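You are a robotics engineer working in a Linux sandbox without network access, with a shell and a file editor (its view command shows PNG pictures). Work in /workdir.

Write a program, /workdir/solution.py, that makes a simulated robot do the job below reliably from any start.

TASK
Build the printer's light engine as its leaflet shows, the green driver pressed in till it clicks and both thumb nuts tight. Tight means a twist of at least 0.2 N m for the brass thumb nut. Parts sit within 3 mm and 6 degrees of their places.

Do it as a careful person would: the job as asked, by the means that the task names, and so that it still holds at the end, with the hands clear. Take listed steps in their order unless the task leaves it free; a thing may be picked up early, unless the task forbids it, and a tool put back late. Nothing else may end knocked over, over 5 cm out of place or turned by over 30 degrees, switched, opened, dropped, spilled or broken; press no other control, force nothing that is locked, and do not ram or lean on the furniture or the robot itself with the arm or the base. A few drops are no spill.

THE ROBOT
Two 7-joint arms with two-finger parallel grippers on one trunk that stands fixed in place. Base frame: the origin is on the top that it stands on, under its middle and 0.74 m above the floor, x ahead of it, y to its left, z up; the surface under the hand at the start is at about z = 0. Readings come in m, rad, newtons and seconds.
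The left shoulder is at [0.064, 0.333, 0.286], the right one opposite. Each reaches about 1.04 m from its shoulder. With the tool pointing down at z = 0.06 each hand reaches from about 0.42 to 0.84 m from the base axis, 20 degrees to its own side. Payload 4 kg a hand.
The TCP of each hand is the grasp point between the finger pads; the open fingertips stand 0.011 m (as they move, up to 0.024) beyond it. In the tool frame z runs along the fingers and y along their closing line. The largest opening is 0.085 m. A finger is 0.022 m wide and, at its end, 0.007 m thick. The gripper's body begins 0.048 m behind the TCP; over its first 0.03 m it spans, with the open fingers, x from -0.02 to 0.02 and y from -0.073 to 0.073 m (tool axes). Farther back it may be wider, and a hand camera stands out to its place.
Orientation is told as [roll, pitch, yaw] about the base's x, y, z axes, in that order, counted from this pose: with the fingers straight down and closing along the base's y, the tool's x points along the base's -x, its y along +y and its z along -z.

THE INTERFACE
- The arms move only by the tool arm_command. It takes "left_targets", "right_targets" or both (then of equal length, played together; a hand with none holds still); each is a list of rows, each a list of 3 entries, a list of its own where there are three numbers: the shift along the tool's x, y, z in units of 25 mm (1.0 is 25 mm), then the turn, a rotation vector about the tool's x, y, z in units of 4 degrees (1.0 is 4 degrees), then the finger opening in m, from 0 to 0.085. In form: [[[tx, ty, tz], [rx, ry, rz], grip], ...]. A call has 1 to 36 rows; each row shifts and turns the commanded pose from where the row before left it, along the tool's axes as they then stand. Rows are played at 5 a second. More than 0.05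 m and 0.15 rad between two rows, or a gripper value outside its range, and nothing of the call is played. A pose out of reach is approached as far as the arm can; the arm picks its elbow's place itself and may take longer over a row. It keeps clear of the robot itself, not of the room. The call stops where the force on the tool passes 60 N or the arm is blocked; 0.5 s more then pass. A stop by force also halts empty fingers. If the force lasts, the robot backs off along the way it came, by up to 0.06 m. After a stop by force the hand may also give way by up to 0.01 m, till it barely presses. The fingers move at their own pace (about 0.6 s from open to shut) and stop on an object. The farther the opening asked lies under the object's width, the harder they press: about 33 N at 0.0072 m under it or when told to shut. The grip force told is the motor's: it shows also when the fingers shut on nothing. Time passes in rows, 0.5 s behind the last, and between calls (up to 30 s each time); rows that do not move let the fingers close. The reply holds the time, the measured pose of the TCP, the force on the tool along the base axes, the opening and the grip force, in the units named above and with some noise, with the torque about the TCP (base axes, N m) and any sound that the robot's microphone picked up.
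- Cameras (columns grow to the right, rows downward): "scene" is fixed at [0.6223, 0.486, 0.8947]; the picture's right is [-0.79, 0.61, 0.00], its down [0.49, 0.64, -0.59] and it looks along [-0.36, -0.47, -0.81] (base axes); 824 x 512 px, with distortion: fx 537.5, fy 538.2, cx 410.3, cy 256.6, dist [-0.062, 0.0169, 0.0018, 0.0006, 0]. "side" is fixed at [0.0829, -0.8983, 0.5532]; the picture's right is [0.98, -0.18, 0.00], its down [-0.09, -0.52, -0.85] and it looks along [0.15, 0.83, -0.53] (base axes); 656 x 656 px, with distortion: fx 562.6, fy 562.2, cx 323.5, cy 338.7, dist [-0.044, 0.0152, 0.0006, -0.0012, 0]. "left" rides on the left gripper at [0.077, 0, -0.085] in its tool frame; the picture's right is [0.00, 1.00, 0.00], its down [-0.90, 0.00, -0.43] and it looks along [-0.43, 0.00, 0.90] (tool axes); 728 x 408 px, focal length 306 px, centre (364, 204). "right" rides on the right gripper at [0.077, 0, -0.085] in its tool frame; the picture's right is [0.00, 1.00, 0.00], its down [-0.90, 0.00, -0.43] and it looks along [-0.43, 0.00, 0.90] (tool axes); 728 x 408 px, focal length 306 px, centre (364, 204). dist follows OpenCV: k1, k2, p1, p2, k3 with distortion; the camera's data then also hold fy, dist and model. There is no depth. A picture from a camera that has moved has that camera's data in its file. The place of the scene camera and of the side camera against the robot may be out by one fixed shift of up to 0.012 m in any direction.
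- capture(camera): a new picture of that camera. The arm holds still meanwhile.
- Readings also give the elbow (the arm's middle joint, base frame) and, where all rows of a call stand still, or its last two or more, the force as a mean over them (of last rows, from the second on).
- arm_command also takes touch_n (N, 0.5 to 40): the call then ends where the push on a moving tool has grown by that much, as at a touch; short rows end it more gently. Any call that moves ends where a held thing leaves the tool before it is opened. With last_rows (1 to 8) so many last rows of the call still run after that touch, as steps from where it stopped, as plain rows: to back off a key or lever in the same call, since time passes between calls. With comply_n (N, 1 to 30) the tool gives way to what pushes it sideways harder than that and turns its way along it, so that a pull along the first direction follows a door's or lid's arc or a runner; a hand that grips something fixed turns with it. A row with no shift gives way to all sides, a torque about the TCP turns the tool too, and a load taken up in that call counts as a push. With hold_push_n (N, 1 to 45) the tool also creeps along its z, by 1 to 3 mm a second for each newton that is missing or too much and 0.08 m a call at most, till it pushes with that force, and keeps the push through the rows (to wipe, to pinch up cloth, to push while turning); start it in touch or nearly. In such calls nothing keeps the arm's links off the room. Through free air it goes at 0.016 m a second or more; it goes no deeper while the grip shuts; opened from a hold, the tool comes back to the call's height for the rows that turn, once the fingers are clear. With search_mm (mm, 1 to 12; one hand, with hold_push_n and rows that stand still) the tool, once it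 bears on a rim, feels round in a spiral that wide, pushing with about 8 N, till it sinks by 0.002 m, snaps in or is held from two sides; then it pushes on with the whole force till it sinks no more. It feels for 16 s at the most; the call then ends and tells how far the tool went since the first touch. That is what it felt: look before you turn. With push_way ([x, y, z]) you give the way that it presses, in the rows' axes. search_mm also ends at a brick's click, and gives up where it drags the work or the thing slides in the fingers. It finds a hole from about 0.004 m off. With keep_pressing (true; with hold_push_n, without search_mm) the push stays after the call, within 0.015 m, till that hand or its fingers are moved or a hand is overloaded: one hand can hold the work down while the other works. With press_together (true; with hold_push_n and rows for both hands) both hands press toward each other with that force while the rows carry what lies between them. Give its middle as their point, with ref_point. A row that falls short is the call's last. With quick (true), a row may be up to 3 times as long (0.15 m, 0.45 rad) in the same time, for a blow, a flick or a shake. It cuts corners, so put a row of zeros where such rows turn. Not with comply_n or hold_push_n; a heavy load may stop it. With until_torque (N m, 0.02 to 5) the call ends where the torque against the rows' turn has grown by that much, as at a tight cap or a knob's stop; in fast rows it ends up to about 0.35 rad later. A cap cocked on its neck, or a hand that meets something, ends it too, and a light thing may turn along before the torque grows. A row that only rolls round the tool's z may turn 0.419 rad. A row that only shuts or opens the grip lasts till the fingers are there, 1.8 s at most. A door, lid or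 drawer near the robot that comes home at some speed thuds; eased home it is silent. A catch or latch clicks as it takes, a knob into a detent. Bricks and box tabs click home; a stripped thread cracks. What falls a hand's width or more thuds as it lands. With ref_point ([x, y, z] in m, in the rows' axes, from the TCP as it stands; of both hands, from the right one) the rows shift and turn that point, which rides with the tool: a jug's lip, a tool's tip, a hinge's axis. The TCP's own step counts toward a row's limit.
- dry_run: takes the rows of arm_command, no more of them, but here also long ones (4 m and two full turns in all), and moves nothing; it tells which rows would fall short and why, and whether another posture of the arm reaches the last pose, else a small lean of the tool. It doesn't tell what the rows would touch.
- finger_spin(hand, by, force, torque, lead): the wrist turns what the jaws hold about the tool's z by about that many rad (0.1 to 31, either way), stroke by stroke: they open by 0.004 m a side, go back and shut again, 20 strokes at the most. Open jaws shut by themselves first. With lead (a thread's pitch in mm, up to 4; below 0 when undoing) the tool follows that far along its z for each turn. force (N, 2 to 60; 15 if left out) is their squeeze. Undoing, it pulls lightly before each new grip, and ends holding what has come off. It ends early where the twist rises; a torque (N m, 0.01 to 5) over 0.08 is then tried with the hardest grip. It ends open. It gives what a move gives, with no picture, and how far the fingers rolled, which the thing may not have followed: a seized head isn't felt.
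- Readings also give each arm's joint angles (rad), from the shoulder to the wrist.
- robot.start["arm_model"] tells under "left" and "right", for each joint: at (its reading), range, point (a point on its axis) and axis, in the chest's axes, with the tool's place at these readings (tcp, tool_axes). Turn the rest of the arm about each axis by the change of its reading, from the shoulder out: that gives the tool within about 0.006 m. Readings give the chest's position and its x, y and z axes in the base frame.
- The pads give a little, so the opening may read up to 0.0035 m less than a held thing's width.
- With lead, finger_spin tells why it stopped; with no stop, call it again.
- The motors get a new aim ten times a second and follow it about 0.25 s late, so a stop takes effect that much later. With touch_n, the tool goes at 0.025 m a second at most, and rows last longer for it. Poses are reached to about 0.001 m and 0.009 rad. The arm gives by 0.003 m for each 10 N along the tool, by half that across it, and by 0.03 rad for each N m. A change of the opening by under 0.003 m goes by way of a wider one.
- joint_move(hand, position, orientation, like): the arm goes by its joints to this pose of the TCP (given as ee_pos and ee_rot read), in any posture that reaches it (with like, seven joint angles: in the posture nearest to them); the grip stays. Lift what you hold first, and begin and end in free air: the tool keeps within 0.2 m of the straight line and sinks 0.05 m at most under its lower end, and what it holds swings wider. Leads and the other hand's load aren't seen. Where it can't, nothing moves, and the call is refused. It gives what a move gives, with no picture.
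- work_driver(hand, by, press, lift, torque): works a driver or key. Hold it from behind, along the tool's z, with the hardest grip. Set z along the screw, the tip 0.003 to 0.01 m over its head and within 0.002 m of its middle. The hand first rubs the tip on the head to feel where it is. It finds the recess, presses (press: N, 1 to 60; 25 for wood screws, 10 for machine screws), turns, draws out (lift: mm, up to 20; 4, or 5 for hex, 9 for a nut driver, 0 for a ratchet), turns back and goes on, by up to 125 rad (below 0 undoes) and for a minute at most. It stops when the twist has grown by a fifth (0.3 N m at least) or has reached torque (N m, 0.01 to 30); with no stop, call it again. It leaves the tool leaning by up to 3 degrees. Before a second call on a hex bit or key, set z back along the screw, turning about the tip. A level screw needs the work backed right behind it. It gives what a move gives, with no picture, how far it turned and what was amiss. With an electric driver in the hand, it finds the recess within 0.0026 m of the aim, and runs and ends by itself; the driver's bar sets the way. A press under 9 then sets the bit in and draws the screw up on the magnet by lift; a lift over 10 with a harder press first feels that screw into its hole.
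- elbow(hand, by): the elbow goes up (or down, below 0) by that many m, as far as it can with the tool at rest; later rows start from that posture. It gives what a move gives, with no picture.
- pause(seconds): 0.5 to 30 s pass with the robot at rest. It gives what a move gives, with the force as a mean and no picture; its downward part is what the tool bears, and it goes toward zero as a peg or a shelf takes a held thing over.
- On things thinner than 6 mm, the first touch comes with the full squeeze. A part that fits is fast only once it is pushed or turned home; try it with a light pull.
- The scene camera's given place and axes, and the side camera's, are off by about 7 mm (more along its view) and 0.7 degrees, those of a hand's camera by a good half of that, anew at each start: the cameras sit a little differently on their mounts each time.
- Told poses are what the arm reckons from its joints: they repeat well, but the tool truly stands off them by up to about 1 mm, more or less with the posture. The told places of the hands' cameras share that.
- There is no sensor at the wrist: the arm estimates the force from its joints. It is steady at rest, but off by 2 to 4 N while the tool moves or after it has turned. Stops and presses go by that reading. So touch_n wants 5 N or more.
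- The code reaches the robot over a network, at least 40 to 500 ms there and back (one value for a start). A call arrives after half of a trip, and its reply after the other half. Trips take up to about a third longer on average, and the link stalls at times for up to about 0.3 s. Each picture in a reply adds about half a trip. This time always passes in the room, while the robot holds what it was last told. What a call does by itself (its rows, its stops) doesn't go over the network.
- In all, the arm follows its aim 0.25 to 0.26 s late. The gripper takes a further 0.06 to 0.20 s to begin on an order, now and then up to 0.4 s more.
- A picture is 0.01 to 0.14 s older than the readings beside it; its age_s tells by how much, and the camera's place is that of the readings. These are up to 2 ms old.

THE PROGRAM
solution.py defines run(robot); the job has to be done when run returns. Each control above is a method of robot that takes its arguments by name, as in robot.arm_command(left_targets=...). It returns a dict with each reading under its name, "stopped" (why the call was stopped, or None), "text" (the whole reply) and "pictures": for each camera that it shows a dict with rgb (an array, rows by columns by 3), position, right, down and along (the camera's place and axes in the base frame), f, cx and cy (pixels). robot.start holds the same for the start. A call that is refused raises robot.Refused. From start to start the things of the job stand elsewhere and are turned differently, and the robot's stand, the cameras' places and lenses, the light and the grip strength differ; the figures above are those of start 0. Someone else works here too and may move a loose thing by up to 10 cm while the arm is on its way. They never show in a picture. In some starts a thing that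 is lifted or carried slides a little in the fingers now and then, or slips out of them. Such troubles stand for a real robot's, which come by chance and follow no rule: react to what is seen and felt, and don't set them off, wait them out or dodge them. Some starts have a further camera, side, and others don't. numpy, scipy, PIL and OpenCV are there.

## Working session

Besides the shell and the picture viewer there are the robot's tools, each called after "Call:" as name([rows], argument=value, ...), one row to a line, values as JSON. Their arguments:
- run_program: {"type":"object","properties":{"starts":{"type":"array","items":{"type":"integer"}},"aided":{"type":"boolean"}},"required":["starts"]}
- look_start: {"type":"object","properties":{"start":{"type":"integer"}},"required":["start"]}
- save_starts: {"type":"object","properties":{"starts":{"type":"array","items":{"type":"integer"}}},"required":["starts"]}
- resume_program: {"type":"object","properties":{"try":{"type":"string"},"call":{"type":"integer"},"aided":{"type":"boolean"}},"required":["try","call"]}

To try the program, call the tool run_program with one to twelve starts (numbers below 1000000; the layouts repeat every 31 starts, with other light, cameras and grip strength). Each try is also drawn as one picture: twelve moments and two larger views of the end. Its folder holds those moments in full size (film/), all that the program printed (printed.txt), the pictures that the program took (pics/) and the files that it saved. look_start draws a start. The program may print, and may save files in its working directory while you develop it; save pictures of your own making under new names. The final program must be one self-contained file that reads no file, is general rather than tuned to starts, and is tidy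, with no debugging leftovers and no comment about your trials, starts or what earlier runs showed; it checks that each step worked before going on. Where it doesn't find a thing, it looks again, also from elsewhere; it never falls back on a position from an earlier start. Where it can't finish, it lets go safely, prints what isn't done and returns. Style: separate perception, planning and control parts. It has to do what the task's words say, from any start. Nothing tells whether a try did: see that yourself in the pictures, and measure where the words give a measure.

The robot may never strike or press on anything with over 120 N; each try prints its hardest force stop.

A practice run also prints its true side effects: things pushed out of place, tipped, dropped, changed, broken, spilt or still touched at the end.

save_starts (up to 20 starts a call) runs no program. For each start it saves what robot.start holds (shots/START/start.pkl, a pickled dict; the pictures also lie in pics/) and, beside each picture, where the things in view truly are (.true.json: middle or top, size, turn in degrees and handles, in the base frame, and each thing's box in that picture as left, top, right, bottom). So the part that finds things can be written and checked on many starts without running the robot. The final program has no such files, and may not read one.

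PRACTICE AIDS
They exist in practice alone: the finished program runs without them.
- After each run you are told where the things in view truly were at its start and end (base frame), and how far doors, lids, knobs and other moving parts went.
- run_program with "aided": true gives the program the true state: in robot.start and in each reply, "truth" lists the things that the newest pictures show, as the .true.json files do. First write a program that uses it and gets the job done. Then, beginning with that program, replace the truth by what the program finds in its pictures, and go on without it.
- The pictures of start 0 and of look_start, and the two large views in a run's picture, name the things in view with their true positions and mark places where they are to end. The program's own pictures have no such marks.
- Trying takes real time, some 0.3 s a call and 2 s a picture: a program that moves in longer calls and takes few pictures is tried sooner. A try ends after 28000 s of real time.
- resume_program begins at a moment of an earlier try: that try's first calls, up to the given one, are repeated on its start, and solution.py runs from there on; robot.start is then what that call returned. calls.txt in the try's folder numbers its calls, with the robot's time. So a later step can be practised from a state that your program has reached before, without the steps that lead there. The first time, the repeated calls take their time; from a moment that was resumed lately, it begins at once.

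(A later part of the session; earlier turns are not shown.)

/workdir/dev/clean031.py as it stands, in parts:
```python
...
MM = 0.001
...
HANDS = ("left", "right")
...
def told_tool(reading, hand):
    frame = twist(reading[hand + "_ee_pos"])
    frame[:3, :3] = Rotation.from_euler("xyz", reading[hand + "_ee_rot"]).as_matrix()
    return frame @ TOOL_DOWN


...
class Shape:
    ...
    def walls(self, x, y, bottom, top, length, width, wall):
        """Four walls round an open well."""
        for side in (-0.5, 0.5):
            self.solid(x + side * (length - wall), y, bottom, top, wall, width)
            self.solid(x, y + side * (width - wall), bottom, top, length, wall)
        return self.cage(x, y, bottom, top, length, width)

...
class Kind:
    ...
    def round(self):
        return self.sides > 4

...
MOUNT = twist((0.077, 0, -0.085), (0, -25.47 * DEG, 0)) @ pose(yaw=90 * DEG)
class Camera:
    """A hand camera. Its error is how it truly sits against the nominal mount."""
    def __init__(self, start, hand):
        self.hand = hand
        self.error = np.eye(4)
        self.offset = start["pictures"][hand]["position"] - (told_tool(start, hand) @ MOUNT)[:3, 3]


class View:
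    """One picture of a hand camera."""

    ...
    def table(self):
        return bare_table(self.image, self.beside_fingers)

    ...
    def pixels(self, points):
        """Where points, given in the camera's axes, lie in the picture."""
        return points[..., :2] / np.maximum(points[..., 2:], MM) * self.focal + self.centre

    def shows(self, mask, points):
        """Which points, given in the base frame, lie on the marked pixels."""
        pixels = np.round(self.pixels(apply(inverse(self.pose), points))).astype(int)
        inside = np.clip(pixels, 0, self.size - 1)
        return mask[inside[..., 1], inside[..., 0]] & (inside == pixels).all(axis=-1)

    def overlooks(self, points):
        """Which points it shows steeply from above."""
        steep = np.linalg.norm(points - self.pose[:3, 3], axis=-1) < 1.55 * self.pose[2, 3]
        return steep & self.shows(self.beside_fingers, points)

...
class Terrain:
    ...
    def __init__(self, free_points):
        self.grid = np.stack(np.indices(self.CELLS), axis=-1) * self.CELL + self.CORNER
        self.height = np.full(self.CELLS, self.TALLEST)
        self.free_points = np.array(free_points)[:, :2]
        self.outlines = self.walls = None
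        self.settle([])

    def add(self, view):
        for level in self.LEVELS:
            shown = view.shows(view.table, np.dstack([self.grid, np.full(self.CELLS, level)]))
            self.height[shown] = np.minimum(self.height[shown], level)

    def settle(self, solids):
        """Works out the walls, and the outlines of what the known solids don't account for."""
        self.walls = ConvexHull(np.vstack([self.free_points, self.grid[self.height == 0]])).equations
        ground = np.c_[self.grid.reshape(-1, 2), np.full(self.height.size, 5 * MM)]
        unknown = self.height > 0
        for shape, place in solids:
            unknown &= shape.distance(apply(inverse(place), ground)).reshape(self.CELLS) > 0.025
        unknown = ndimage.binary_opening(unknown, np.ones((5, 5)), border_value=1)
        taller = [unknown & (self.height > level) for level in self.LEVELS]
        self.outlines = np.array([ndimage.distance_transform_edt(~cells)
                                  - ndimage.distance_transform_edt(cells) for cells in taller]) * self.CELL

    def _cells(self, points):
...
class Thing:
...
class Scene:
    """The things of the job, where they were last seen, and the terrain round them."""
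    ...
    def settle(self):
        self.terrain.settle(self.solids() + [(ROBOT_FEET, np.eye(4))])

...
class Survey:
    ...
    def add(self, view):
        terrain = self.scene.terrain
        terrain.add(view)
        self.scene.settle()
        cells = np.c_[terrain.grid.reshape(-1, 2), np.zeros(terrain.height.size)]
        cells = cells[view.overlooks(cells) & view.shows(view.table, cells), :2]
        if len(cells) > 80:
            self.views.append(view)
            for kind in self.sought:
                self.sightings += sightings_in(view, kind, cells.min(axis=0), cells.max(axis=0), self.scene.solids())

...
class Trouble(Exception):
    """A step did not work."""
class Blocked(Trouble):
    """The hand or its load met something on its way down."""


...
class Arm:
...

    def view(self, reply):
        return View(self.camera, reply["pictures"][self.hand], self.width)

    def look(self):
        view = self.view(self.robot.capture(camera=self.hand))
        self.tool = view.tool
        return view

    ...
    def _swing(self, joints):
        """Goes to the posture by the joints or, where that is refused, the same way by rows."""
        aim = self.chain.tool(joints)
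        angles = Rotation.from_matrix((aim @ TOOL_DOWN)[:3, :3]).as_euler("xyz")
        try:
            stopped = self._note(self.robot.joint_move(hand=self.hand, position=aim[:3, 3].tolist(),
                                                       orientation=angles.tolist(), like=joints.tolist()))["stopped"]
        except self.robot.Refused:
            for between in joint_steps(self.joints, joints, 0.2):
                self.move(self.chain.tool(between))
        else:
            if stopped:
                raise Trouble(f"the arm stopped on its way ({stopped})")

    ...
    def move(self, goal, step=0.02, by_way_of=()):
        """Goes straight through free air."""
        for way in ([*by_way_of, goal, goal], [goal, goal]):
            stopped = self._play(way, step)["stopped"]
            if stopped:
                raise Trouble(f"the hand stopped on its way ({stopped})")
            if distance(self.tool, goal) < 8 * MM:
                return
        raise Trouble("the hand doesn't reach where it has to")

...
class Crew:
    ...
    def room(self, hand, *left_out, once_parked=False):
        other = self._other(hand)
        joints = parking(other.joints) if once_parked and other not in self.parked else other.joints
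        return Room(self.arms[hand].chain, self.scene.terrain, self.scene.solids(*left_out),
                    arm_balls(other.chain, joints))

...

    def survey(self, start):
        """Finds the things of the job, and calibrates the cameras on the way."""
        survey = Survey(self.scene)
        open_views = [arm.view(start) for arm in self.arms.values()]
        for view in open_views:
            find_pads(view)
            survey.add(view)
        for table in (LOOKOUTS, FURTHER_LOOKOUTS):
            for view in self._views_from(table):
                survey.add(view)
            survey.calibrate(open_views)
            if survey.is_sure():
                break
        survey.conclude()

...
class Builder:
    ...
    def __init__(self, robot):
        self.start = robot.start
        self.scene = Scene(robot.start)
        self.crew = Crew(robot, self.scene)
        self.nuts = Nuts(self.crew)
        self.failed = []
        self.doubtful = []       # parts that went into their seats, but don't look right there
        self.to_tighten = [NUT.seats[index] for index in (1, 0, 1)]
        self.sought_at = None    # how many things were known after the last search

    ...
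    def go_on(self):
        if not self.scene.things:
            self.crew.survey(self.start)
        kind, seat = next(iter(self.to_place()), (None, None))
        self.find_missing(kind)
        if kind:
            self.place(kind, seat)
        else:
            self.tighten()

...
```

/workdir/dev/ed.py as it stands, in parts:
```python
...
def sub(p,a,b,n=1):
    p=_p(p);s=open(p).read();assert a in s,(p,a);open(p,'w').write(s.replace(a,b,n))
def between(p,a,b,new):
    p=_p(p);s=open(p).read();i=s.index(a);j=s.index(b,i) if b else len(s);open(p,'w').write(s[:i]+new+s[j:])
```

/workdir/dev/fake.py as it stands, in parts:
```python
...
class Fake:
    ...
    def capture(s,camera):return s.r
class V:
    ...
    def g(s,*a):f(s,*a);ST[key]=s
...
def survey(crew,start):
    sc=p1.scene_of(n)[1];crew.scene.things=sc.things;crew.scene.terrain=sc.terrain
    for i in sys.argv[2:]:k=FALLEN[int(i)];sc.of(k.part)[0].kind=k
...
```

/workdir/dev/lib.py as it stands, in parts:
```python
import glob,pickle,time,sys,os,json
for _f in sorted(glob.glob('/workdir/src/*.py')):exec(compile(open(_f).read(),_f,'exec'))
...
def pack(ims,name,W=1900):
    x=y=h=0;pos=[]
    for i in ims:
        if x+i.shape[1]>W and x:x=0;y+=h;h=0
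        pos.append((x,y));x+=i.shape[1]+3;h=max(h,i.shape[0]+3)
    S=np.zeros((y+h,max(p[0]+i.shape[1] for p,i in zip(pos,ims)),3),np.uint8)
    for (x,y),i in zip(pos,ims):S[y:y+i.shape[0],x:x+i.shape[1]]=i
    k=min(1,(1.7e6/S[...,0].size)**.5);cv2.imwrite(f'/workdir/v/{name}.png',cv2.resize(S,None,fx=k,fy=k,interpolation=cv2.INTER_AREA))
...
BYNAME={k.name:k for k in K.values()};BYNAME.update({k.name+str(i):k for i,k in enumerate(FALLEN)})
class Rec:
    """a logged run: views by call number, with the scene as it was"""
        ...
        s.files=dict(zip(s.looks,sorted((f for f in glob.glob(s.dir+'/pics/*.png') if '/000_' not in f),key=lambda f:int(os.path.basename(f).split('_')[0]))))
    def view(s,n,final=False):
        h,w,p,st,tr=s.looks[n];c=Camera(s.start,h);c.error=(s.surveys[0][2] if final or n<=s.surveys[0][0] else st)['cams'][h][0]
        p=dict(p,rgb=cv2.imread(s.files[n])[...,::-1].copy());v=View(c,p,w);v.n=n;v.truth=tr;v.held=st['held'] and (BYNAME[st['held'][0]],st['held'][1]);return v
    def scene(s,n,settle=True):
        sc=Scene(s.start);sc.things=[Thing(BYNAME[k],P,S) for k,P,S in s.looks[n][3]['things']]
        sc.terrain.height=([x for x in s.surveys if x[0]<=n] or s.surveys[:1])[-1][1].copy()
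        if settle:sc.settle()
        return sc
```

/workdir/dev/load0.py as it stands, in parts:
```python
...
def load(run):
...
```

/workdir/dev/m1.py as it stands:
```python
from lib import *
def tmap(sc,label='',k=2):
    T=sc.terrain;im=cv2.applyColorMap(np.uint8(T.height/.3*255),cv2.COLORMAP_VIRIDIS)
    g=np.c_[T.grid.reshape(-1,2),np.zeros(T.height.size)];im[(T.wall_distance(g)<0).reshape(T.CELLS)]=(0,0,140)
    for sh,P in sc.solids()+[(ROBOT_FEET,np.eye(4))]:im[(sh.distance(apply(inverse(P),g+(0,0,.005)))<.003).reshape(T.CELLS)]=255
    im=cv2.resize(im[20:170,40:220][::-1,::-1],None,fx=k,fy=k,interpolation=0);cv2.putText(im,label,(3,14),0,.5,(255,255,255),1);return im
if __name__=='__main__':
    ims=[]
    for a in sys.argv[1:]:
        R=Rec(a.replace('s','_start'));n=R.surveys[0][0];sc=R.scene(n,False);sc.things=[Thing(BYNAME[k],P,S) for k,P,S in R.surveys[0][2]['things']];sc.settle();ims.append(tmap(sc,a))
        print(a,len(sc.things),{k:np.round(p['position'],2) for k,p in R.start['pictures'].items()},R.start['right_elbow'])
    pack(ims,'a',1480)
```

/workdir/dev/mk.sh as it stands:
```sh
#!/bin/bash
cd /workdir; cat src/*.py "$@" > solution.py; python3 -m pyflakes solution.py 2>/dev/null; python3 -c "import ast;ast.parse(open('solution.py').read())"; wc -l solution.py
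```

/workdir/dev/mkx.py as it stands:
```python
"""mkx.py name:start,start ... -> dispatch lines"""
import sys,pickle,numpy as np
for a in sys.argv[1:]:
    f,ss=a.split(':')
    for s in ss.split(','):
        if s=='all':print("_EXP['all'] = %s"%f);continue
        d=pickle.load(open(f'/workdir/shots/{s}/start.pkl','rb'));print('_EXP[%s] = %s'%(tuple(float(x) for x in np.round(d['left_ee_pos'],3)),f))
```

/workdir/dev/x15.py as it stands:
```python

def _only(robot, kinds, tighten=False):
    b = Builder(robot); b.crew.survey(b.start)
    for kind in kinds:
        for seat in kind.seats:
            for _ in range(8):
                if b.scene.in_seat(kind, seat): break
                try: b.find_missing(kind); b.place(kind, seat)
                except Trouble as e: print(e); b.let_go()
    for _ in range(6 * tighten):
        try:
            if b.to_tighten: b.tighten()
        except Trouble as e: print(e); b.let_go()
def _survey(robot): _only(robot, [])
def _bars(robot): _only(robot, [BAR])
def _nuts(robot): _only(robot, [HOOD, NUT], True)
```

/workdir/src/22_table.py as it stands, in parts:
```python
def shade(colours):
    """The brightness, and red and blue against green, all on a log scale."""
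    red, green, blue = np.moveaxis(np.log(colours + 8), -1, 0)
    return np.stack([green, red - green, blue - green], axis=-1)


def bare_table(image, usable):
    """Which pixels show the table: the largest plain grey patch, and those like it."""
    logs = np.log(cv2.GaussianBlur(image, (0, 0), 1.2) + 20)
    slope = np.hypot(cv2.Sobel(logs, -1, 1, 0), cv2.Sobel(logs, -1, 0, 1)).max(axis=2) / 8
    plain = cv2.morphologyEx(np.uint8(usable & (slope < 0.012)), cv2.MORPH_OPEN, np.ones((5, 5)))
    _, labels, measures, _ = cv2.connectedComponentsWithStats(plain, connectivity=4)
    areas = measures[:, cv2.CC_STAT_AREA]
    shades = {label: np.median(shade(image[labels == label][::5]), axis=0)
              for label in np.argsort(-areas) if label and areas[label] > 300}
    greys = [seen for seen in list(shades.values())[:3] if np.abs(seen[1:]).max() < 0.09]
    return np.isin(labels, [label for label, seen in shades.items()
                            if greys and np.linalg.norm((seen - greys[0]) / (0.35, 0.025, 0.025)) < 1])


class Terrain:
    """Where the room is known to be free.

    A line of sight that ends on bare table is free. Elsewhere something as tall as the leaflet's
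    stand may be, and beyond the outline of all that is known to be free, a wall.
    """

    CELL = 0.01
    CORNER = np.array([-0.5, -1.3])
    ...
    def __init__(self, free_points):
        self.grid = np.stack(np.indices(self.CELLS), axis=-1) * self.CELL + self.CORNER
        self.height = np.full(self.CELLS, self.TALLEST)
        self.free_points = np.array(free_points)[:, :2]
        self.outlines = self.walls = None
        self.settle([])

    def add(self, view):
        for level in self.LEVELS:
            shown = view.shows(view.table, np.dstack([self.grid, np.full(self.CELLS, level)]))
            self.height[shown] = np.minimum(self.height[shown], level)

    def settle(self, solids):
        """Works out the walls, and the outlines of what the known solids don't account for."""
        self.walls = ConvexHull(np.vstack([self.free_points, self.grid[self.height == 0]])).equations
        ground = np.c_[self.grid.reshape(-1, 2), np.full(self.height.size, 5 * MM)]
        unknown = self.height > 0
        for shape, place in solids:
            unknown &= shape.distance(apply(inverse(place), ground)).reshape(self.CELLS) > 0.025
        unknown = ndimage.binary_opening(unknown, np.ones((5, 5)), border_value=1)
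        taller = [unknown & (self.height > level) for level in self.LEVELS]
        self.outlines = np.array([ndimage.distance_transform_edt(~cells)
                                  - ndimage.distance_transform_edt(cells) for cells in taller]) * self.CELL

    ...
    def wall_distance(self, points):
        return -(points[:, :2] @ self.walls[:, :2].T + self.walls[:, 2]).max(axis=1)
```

```bash
cd /workdir/dev && cat ed.py && cp -r ../src src031 && cat > e1.py <<'E'
from ed import *
s=open('../src/22_table.py').read()
a=s.index('def bare_table');b=s.index('class Terrain')
s=s[:a]+'''def bare_table(image, usable, known_shade):
    """Which pixels show the table: a large plain patch of its shade, and those like it.

    As long as it isn't known how the camera shows the table, any shade near grey will do.
    """
    expected, spread = (0, (np.inf, 0.2, 0.2)) if known_shade is None else (known_shade, (0.45, 0.03, 0.06))
    logs = np.log(cv2.GaussianBlur(image, (0, 0), 1.2) + 20)
    slope = np.hypot(cv2.Sobel(logs, -1, 1, 0), cv2.Sobel(logs, -1, 0, 1)).max(axis=2) / 8
    plain = cv2.morphologyEx(np.uint8(usable & (slope < 0.012)), cv2.MORPH_OPEN, np.ones((5, 5)))
    _, labels, measures, _ = cv2.connectedComponentsWithStats(plain, connectivity=4)
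    areas = measures[:, cv2.CC_STAT_AREA]
    shades = {label: np.median(shade(image[labels == label][::5]), axis=0)
              for label, area in enumerate(areas) if label and area > 300}
    unlike = {label: np.linalg.norm((seen - expected) / spread) for label, seen in shades.items()}
    best = max((label for label in shades if unlike[label] < 1.6),
               key=lambda label: areas[label] * np.exp(-unlike[label] ** 2), default=None)
    return np.isin(labels, [label for label, seen in shades.items()
                            if best and np.linalg.norm((seen - shades[best]) / (0.35, 0.025, 0.025)) < 1])


'''+s[b:]
open('../src/22_table.py','w').write(s)
sub('22_table','''        for level in self.LEVELS:
            shown = view.shows(view.table, np.dstack([self.grid, np.full(self.CELLS, level)]))
''','''        """Takes in those patches of table that reach into the known room. Others may be walls."""
        patches = ndimage.label(view.table)[0]
        inside = self.ground[self.wall_distance(self.ground) > 0.03]
        table = view.table & np.isin(patches, view.shows(patches, inside))
        for level in self.LEVELS:
            shown = view.shows(table, self.ground + (0, 0, level)).reshape(self.CELLS)
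''')
sub('22_table','''        self.height = np.full(self.CELLS, self.TALLEST)
''','''        self.ground = np.pad(self.grid.reshape(-1, 2), ((0, 0), (0, 1)))
        self.height = np.full(self.CELLS, self.TALLEST)
''')
sub('22_table','''        ground = np.c_[self.grid.reshape(-1, 2), np.full(self.height.size, 5 * MM)]
''','''        ground = self.ground + (0, 0, 5 * MM)
''')
sub('26_scene','''        cells = np.c_[terrain.grid.reshape(-1, 2), np.zeros(terrain.height.size)]
        cells = cells[view.overlooks(cells) & view.shows(view.table, cells), :2]
''','''        cells = terrain.ground[view.overlooks(terrain.ground) & view.shows(view.table, terrain.ground), :2]
''')
sub('20_fit','''        """Which points, given in the base frame, lie on the marked pixels."""''','''        """The marks of the pixels on which these points, given in the base frame, lie."""''')
sub('20_fit','def shows(self, mask, points)','def shows(self, marks, points)')
sub('20_fit','return mask[inside[..., 1], inside[..., 0]] & (inside','return marks[inside[..., 1], inside[..., 0]] * (inside')
sub('20_fit','return bare_table(self.image, self.beside_fingers)','return bare_table(self.image, self.beside_fingers, self.camera.table_shade)')
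sub('20_fit','''        self.offset = start["pictures"][hand]["position"] - (told_tool(start, hand) @ MOUNT)[:3, 3]
''','''        self.offset = start["pictures"][hand]["position"] - (told_tool(start, hand) @ MOUNT)[:3, 3]
        self.table_shade = None
        self.first_view = View(self, start["pictures"][hand], start[hand + "_grip_width"])
        self.table_shade = self.first_view.table_shade if self.first_view.table.any() else None
''')
sub('42_crew','def survey(self, start):','def survey(self):')
sub('42_crew','open_views = [arm.view(start) for arm in self.arms.values()]','open_views = [arm.camera.first_view for arm in self.arms.values()]')
sub('40_arm','''    def view(self, reply):
        return View(self.camera, reply["pictures"][self.hand], self.width)

''','')
sub('40_arm','view = self.view(self.robot.capture(camera=self.hand))','view = View(self.camera, self.robot.capture(camera=self.hand)["pictures"][self.hand], self.width)')
sub('46_build','self.crew.survey(self.start)','self.crew.survey()')
sub('46_build','''        self.start = robot.start
''','')
sub('40_arm','raise Trouble(f"the arm stopped on its way','raise Blocked(f"the arm stopped on its way')
sub('40_arm','raise Trouble(f"the hand stopped on its way','raise Blocked(f"the hand stopped on its way')
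sub('40_arm','"""The hand or its load met something on its way down."""','"""The arm or its load met something on its way."""')
E
python3 e1.py; sed -i 's/b.crew.survey(b.start)/b.crew.survey()/' x15.py; cat wrap.py; cat fake.py
```

```text
def _p(p):
    p=p if p.startswith('/') else '/workdir/src/'+p
    return p if p.endswith('.py') else p+'.py'
def sub(p,a,b,n=1):
    p=_p(p);s=open(p).read();assert a in s,(p,a);open(p,'w').write(s.replace(a,b,n))
def between(p,a,b,new):
    p=_p(p);s=open(p).read();i=s.index(a);j=s.index(b,i) if b else len(s);open(p,'w').write(s[:i]+new+s[j:])


# ---- dev logging ----
import pickle, time, traceback, sys
np.set_printoptions(precision=3, suppress=True, linewidth=250)
_LOG = open('log.txt', 'w', buffering=1); _REC = open('rec.pkl', 'wb'); _S = dict(n=0, t=0, b=None, c=None, truth=[])
_CAP = 1750; _T0 = time.time(); _EXP = {}
def _six(T): return np.r_[T[:3, 3] / MM, turn_of(T) / DEG].round(1)
def _log(*a): print(*a, file=_LOG)
def _rec(*a): pickle.dump(a, _REC); _REC.flush()
def _kn(k): return k.name + (str(FALLEN.index(k)) if k in FALLEN else '')
def _state():
    b, c = _S['b'], _S['c']
    return dict(things=[(_kn(t.kind), t.place, t.seat) for t in b.scene.things], cams={h: (a.camera.error, a.camera.offset) for h, a in b.crew.arms.items()},
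                held=None if c is None or c.held is None else (_kn(c.kind), c.held))
class _Spy:
    def __init__(s, r): s._r = r; s.start = r.start; s.Refused = r.Refused
    def __getattr__(s, name):
        f = getattr(s._r, name)
        def g(**k):
            h = k.get('hand') or k.get('camera') or ('left' if 'left_targets' in k else 'right' if 'right_targets' in k else _S['b'].crew.arm.hand)
            if _S['t'] > _CAP or time.time() - _T0 > 2.3 * _CAP: raise RuntimeError('cap')
            try: r = f(**k)
            except s.Refused as e: _log('REFUSED', name, e); raise
            _S['n'] += 1
            if name == 'capture':
                _S['truth'] = r.get('truth', [])
                _rec('look', _S['n'], h, _S['b'].crew.arms[h].width if h in HANDS else 0, {a: b for a, b in r['pictures'][h].items() if a != 'rgb'}, _state(), _S['truth']); _log(_S['n'], 'look', h)
            elif name != 'dry_run':
                _S['t'] = r['time_s']
                ex = [l for l in r['text'].split('\n') if not l.startswith(('left_', 'right_', 'time_s', 'chest', 'stopped')) and 'joints allow' not in l]
                _log(_S['n'], r['time_s'], h[0], name[:9], ','.join(a[:5] for a in k if a in ('touch_n', 'hold_push_n', 'search_mm')), (np.array(r[h + '_ee_pos']) / MM).round(1), 'F', r[h + '_ft_force'], 'w', r[h + '_grip_width'], 'g', r[h + '_grasp_force'],
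                     *(['q', np.round(r[h + '_joint angles'], 2)] if name in ('pause', 'finger_spin') else []), (r['stopped'] or '')[:110], ex or '')
            return r
        return g
def _spy(owner, name, show):
    f = owner[name] if isinstance(owner, dict) else getattr(owner, name)
    def g(*a, **k):
        t = time.process_time(); r = f(*a, **k)
        try: m = show(r, *a, **k)
        except Exception as e: m = 'spy error %r' % e
        if m is not None: _log('   ', name, m, '(%.1fs)' % (time.process_time() - t))
        return r
    if isinstance(owner, dict): owner[name] = g
    else: setattr(owner, name, g)
def _true(kind, P):
    key = kind.name.split()[-1]
    T = [t for t in _S['truth'] if key == t['name'].split()[-1] or key == 'driver' and key in t['name']]
    if not T: return ''
    t = min(T, key=lambda t: np.linalg.norm(t['centre'] - P[:3, 3])); c = apply(P, (0, 0, t['size'][2] / 2))
    return 'TRUE d%s yaw%.0f tilt%s' % (((t['centre'] - c) / MM).round(1), 0 if kind.round else wrap(t['yaw'] - heading(P) / DEG, 180), t['tilt'])
_G = globals()
_spy(_G, 'find_near', lambda r, v, k, P, *a: '%s %s a%.2f c%.2f %s' % (k.name, _six(inverse(P) @ r[0]), r[1], colour_match(v, k, r[0], a[0]), _true(k, r[0])))
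_spy(_G, 'find_again', lambda r, v, s, t, *a: 'NONE' if r is None else 'MOVED %s' % _six(inverse(t.place) @ r) if distance(r, t.place) > .008 else None)
_spy(_G, 'find_held', lambda r, v, k, h, *a: '%s a%.2f %s' % (_six(r @ _S['c'].grip.frame), agreement([(v, k.shape, v.tool @ r, [])]), _true(k, v.tool @ r)))
def _seated(r, v, s, t, g):
    P, a = fit([v], t.kind.shape, g, [2 * MM] * 3 + [.03, .03, 0 if t.kind.round else .03], s.solids(t)); return '%s %s %s a%.2f %s' % (t.kind.name, r, _six(inverse(g) @ P), a, _true(t.kind, g))
_spy(_G, 'is_seated', _seated)
_spy(_G, 'find_leaning', lambda r, V, s, k, spot: '%s n%d ' % (spot, len(V)) + ('NOTHING' if r is None else '%s %s tilt%.0f a%.2f %s' % (_kn(r.kind), _six(r.place), tilt(r.place) / DEG, agreement([(v, r.kind.shape, r.place, s.solids()) for v in V]), _true(r.kind, r.place))))
_spy(Planner, 'toward', lambda r, *a: 'NO PLAN' if r.hand is None else '===== %s %s cost %.1f lean %.0f w%.0f op%.0f %s from %s' % (_kn(r.thing.kind), r.hand, r.cost, r.grip.lean / DEG, r.grip.width / MM, r.taking.opening / MM, r.purpose.split()[-1], _six(r.thing.place)))
_spy(Carry, '__init__', lambda r, c, *a: _S.update(c=c))
_spy(Builder, '__init__', lambda r, b, *a: _S.update(b=b))
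_spy(Carry, '_height_over', lambda r, c, g: _six(inverse(g) @ c.arm.tool @ c.held))
for _m in ('survey', 'search'): _spy(Crew, _m, lambda r, c, *a, **k: (_rec('survey', _S['n'], c.scene.terrain.height, _state()), len(c.scene.things))[1])
_spy(Survey, 'is_sure', lambda r, s: '%s %s' % (r, [(_kn(t.kind).split()[-1], len(g), round(float(s.weight(g)), 2)) for t, g in s.groups()]))
_spy(Trouble, '__init__', lambda r, e, *a: '!!!!! %s' % (a,))
_run = run
def run(robot):
    t = time.time(); _rec('start', robot.start)
    try: _EXP.get(tuple(np.round(robot.start['left_ee_pos'], 3)), _EXP.get('all', _run))(_Spy(robot))
    except Exception: print(traceback.format_exc()[-700:]); _log(traceback.format_exc())
    print('calls', _S['n'], 'sim', _S['t'], 'real %.0f cpu %.0f' % (time.time() - t, time.process_time()))
"""control-flow smoke test: kinematic robot, perception stubbed.  fake.py START [fallen index ...]"""
import sys,lib,p1
from lib import *
G=lib.__dict__;ST={}
class Fake:
    class Refused(Exception):pass
    def __init__(s,n):s.start=start_of(n);s.r=dict(s.start,stopped=None,text='');s.ch={h:Chain(s.start,h) for h in HANDS};s.n=0
    def put(s,h,T,q=None):
        s.r=dict(s.r,stopped=None,text='');s.n+=1;s.r[h+'_ee_pos']=T[:3,3];s.r[h+'_ee_rot']=Rotation.from_matrix((T@TOOL_DOWN)[:3,:3]).as_euler('xyz')
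        q=s.ch[h].posture(T) if q is None else q
        if q is not None:s.r[h+'_joint angles']=q
        return s.r
    def joint_move(s,hand,position,orientation,like):return s.put(hand,s.ch[hand].tool(like),like)
    def arm_command(s,**k):
        json.dumps(k);h='left' if 'left_targets' in k else 'right';rows=k[h+'_targets'];T=told_tool(s.r,h);assert 1<=len(rows)<=36,len(rows)
        for a,b,g in rows:
            a=np.array(a)*.025;b=np.array(b)*4*DEG;assert np.linalg.norm(a)<=.05 and np.linalg.norm(b)<=(.15 if a.any() or b[:2].any() else .419),(a,b);T=T@twist(a,b)
        c=ST.get('c');shut=c and g<c.grip.width and abs(g+8*MM-c.grip.width)<6*MM
        if 'touch_n' in k and shut:T=raised(T,.003)
        r=s.put(h,T);r[h+'_grip_width']=c.grip.width if shut else g
        if 'hold_push_n' in k:r['text']='snap'
        return r
    def finger_spin(s,hand,by,force,torque,lead):
        T=told_tool(s.r,hand);key=tuple(np.round(apply(inverse(ST['b'].scene.sink.place),T[:3,3])[:1]/.05));d=ST.get(key,0);by2=min(by,39.5-d);ST[key]=d+by2
        r=s.put(hand,T@pose(yaw=by2));r[hand+'_grip_width']=.04;r['fingers rolled']=by2+.1
        if by2<by and torque<.3:r['stopped']='torque asked for'
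        print('%.0f/%.2f'%(T[2,3]/MM,torque),end=' ');return r
    def pause(s,seconds):return s.r
    def capture(s,camera):return s.r
class V:
    def __init__(s,arm):s.tool=arm.tool;s.pose=arm.tool@MOUNT
Arm.look=lambda a:V(a)
G.update(Trace=lambda *a:type("T",(),dict(share=1)),way_up=lambda v,s,t:t,find_again=lambda v,s,t,*a:t.place,find_held=lambda v,k,h,*a:h,is_seated=lambda *a:True,find_near=lambda v,k,P,*a:(P,1))
def spy(cls,key):
    f=cls.__init__
    def g(s,*a):f(s,*a);ST[key]=s
    cls.__init__=g
spy(Carry,'c');spy(Builder,'b')
def survey(crew,start):
    sc=p1.scene_of(n)[1];crew.scene.things=sc.things;crew.scene.terrain=sc.terrain
    for i in sys.argv[2:]:k=FALLEN[int(i)];sc.of(k.part)[0].kind=k
Crew.survey=survey
n=int(sys.argv[1]);F=Fake(n);t=time.time();run(F);print(F.n,'calls %.0fs'%(time.time()-t))
```

```bash
cd /workdir/dev && sed -i 's/def survey(crew,start):/def survey(crew):/' fake.py && python3 - <<'E'
from ed import *
sub('/workdir/dev/lib.py',"c=Camera(s.start,h);c.error","c=copy.copy(s.cam(h));c.error")
sub('/workdir/dev/lib.py',"import glob,","import copy,glob,")
sub('/workdir/dev/lib.py',"    def view(s,n,final=False):","    @functools.lru_cache(4)\n    def cam(s,h):return Camera(s.start,h)\n    def view(s,n,final=False):")
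E
cat > t5.py <<'E'
from m1 import *
from multiprocessing import Pool
def one(d):
    R=Rec(d)
    if not R.surveys or R.start.get('time_s',0):return
    n0=R.surveys[0][0];sc=Scene(R.start)
    for v in [R.cam(h).first_view for h in HANDS]+[R.view(n) for n in R.looks if n<=n0]:sc.terrain.add(v);sc.terrain.settle([])
    old=R.surveys[0][1];new=sc.terrain.height;g=sc.terrain.grid
    return d,(old==0).sum(),(new==0).sum(),round(ConvexHull(g[old==0]).volume,2),round(ConvexHull(g[new==0]).volume,2),new
if __name__=='__main__':
    ds={}
    for d in sorted(glob.glob('../runs/*/rec.pkl')):
        d=d.split('/')[2]
        if d[:3]>='019':ds[d.split('_start')[1]]=d
    out=[o for o in Pool(2).map(one,list(ds.values())) if o];pickle.dump({o[0]:o[-1] for o in out},open('t5.pkl','wb'))
    print(len(out))
    for o in out:
        if abs(o[1]-o[2])>.02*o[1] or abs(o[3]-o[4])>.03:print(*o[:-1])
E
time python3 t5.py; cat p1.py | head -30
```

```text
67
020_start10 7621 7410 1.21 1.2
019_start3 8328 7924 1.29 1.27
019_start6 8156 7786 1.27 1.29
020_start19 7772 7323 1.27 1.26
020_start34 7591 7405 1.24 1.25
021_start38 7203 6465 1.18 1.01
029_start130 7606 6891 1.24 1.23
024_start140 8124 7892 1.28 1.26
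026_start142 8722 8536 1.34 1.34
024_start143 8299 8049 1.29 1.28
030_start158 8147 7877 1.28 1.28
030_start174 6724 6412 1.17 1.16
033_start27 8093 7833 1.28 1.27
from lib import *
from multiprocessing import Pool
def scene_of(s):
    st=start_of(s);sc=Scene(st);T=sc.terrain
    if s in SURV:T.height=pickle.load(open(f'/workdir/dev/scene{s}.pkl','rb'))[0]
    else:
        for h in HANDS:T.add(View(Camera(st,h),st['pictures'][h],.085))
        T.height[(T.grid[...,0]>-.09)&(T.grid[...,0]<.45)&(abs(T.grid[...,1])<.7)]=0
    sc.things=[Thing(K[k],P) for k,P in truth_of(s)];sc.settle();return st,sc
def one(s):
    st,sc=scene_of(s);ch={h:Chain(st,h) for h in HANDS};o=dict(zip(HANDS,HANDS[::-1]));park=parking(np.zeros(7));q={h:park for h in HANDS}
    rooms=lambda h,*t:Room(ch[h],sc.terrain,sc.solids(*t),arm_balls(ch[o[h]],park));busy='right';log=[];t0=time.time()
    for kind in STEPS:
        log.append('|'+kind.name.split()[-1][:4])
        for seat in kind.seats:
            for k in range(3):
                tr=Planner(sc,rooms,busy).toward([t for t in sc.of(kind) if t.seat is None],sc.sink.place@seat)
                if tr.hand is None:log.append('FAIL');break
                if busy!=tr.hand:
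                    if rooms(busy).route(q[busy],parking(q[busy]),.05) is None:log.append('NOPARK')
                    q[busy]=parking(q[busy])
                h=busy=tr.hand;g=tr.grip
                a,b=[ch[h].posture(rooms(h).above(P@g.frame)) for P in(tr.thing.place@tr.taking.turn,tr.goal@tr.putting.turn)]
                load=moved_balls(inverse(g.frame),np.c_[kind.shape.points[::9],0*kind.shape.points[::9,0]])
                r=[rooms(h).route(q[h],a,.05),rooms(h,tr.thing).route(a,b,g.width,load)];q[h]=b
                log.append('%s%s%.0f%s%s'%(('' if tr.to_seat else 'S')+'K'*bool(tr.taking.opening>g.width+.012),h[0],tr.cost,'/%d'%round(g.lean/DEG) if g.lean else '',''.join('X' if x is None else '' if len(x)==1 else '*'*(len(x)-1) for x in r)))
                tr.thing.place=tr.goal
                if tr.to_seat:
                    if kind is NUT:log.append('(%.1f)'%free_stroke(rooms(h,tr.thing),tr.goal@tr.putting.turn@g.frame)[0])
                    tr.thing.seat=seat;break
real	1m36.916s
user	3m3.042s
sys	0m2.501s
```

```bash
cd /workdir/dev && cat > t6.py <<'E'
from m1 import *
N=pickle.load(open('t5.pkl','rb'));ims=[];print([k for k in N if k.startswith('033')])
for d in sys.argv[1:]:
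    d=d.replace('s','_start');R=Rec(d);n=R.surveys[0][0]
    for new in (0,1):
        sc=R.scene(n,False);sc.things=[Thing(BYNAME[k],P,S) for k,P,S in R.surveys[0][2]['things']]
        if new:sc.terrain.height=N[d]
        sc.settle();ims.append(tmap(sc,d+' new'*new))
pack(ims,'a',1480)
E
python3 t6.py 033s30 021s38 029s130 020s19
```

```text
['033_start21', '033_start22', '033_start26', '033_start27', '033_start29', '033_start30']
```

View /workdir/v/a.png

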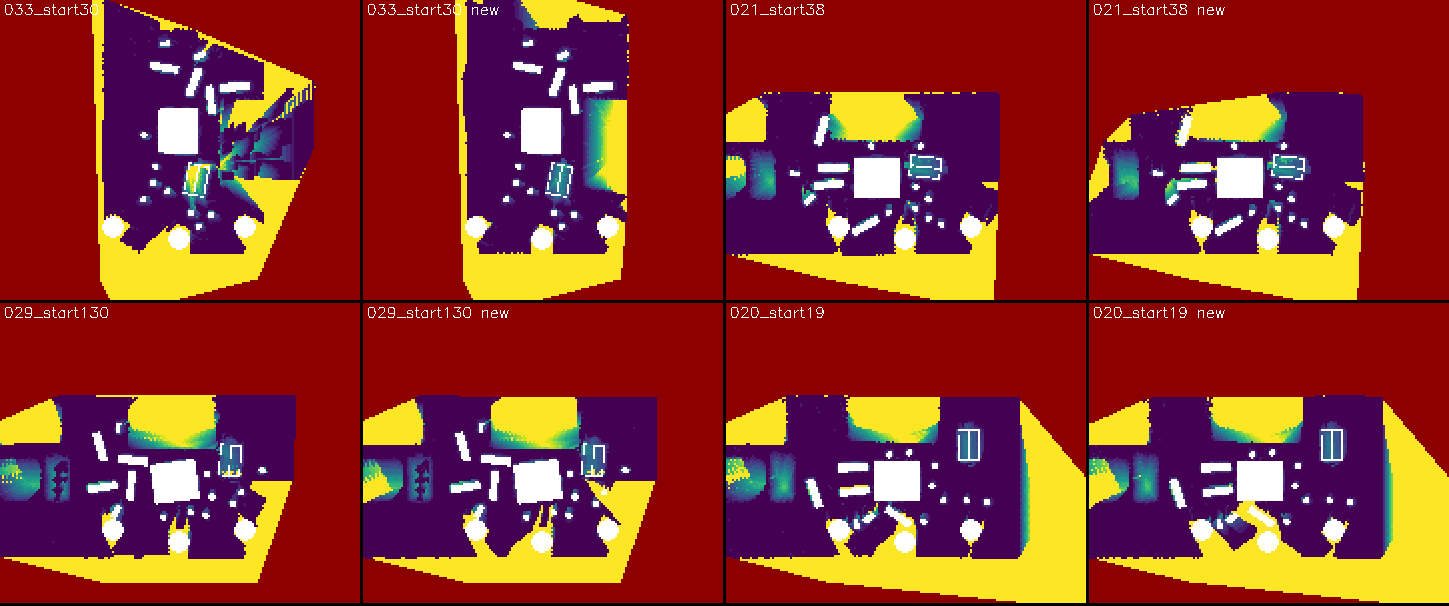

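```bash
cd /workdir/dev && python3 - <<'E'
from ed import *
between('22_table','    def add(self, view):','        ground = self.ground + (0, 0, 5 * MM)','''    def add(self, view):
        """Takes in those patches of table that reach into the known room. Others may be walls."""
        patches = ndimage.label(view.table)[0]
        shown = [view.shows(patches, self.ground + (0, 0, level)) for level in self.LEVELS]
        for _ in range(2):
            joined = np.setdiff1d(shown[0][self.wall_distance(self.ground) > 0.03], 0)
            for level, labels in zip(self.LEVELS, shown):
                free = np.isin(labels, joined).reshape(self.CELLS)
                self.height[free] = np.minimum(self.height[free], level)
            self.walls = self._hull()

    def _hull(self):
        return ConvexHull(np.vstack([self.free_points, self.grid[self.height == 0]])).equations

    def settle(self, solids):
        """Works out the outlines of what the known solids don't account for."""
''')
sub('22_table','self.outlines = self.walls = None','self.walls, self.outlines = self._hull(), None')
E
python3 - <<'E'
import re
s=open('/workdir/dev/t5.py').read()
s=s.replace("old=R.surveys[0][1];","old=oldmap(R,n0);").replace("def one(d):","""O={}
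for f in sorted(glob.glob('/workdir/dev/src031/*.py')):exec(open(f).read(),O)
def oldmap(R,n0):
    T=O['Scene'](R.start).terrain
    for v in [R.cam(h).first_view for h in HANDS]+[R.view(n) for n in R.looks if n<=n0]:v.table=O['bare_table'](v.image,v.beside_fingers);T.add(v)
    return T.height
def one(d):""").replace("if d[:3]>='019'","if d[:3]>='019' and int(d.split('_start')[1][:3].strip('_')) in (10,3,6,19,38,130,140,158,174,27,30)").replace("O={}","O={'__name__':'lib'}")
open('/workdir/dev/t5.py','w').write(s)
E
time python3 t5.py
```

```text
11
019_start6 8135 7961 1.29 1.29
020_start19 7779 7483 1.26 1.26
021_start38 7179 6482 1.18 1.01
029_start130 7410 7071 1.23 1.23
030_start174 6719 6412 1.16 1.16
real	0m22.984s
user	0m43.622s
sys	0m0.606s
```

```bash
cd /workdir/dev && cat > t7.py <<'E'
from t5 import *
ims=[]
for d in ('020_start19','029_start130','030_start174','021_start38'):
    R=Rec(d);n0=R.surveys[0][0];T=Scene(R.start).terrain
    for v in [R.cam(h).first_view for h in HANDS]+[R.view(n) for n in R.looks if n<=n0]:
        old=O['bare_table'](v.image,v.beside_fingers);T.add(v)
        L=ndimage.label(v.table)[0];j=np.isin(L,np.setdiff1d(v.shows(L,T.ground[T.wall_distance(T.ground)>.03]),0))
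        if (old&~j).sum()>2500:
            im=bgr(v,1);im[j]=im[j]*.6+np.array([0,90,0]);m=old&~v.table;im[m]=im[m]*.6+np.array([0,0,90]);m=v.table&~j;im[m]=im[m]*.6+np.array([90,0,0])
            im=cv2.resize(im,None,fx=.5,fy=.5,interpolation=cv2.INTER_AREA);cv2.putText(im,d,(3,14),0,.5,(0,255,255),1);ims.append(im)
pack(ims[:12],'a',1480)
E
python3 t7.py
```

```text
(no output)
```

View /workdir/v/a.png

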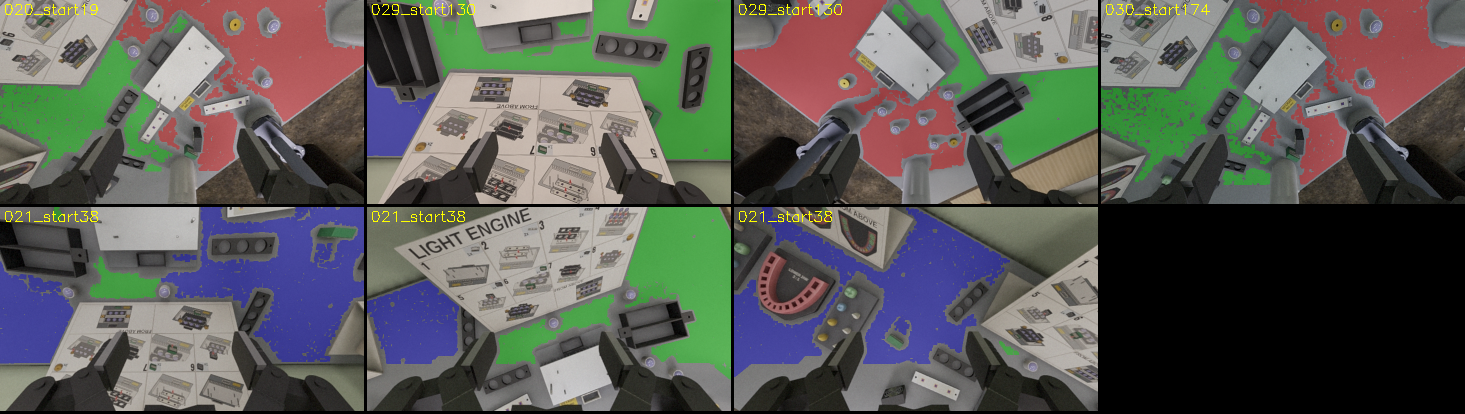

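```bash
cd /workdir/dev && python3 - <<'E'
from ed import *
between('22_table','    def add(self, view):','        ground = self.ground + (0, 0, 5 * MM)','''    def add(self, view):
        """Takes in the table that a view shows. Past the first views, a patch outside the known room may be a wall."""
        table = view.table
        if view is not view.camera.first_view:
            patches = ndimage.label(table)[0]
            table = table & np.isin(patches, view.shows(patches, self.ground[self.wall_distance(self.ground) > 0.03]))
        for level in self.LEVELS:
            shown = view.shows(table, self.ground + (0, 0, level)).reshape(self.CELLS)
            self.height[shown] = np.minimum(self.height[shown], level)

    def settle(self, solids):
        """Works out the walls, and the outlines of what the known solids don't account for."""
        self.walls = ConvexHull(np.vstack([self.free_points, self.grid[self.height == 0]])).equations
''')
sub('22_table','self.walls, self.outlines = self._hull(), None','self.outlines = self.walls = None')
sub('22_table','np.exp(-unlike[label] ** 2)','np.exp(-unlike[label] ** 4)')
E
python3 t5.py; cd ..; dev/mk.sh dev/wrap.py dev/x15.py <(python3 dev/mkx.py _survey:all)
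```

```text
11
019_start3 8105 7924 1.27 1.27
019_start6 8135 7960 1.29 1.29
020_start19 7779 7619 1.26 1.26
021_start38 7179 7014 1.18 1.17
029_start130 7410 7230 1.23 1.23
024_start140 8068 7892 1.26 1.26
030_start158 8047 7878 1.28 1.28
2371 solution.py
```

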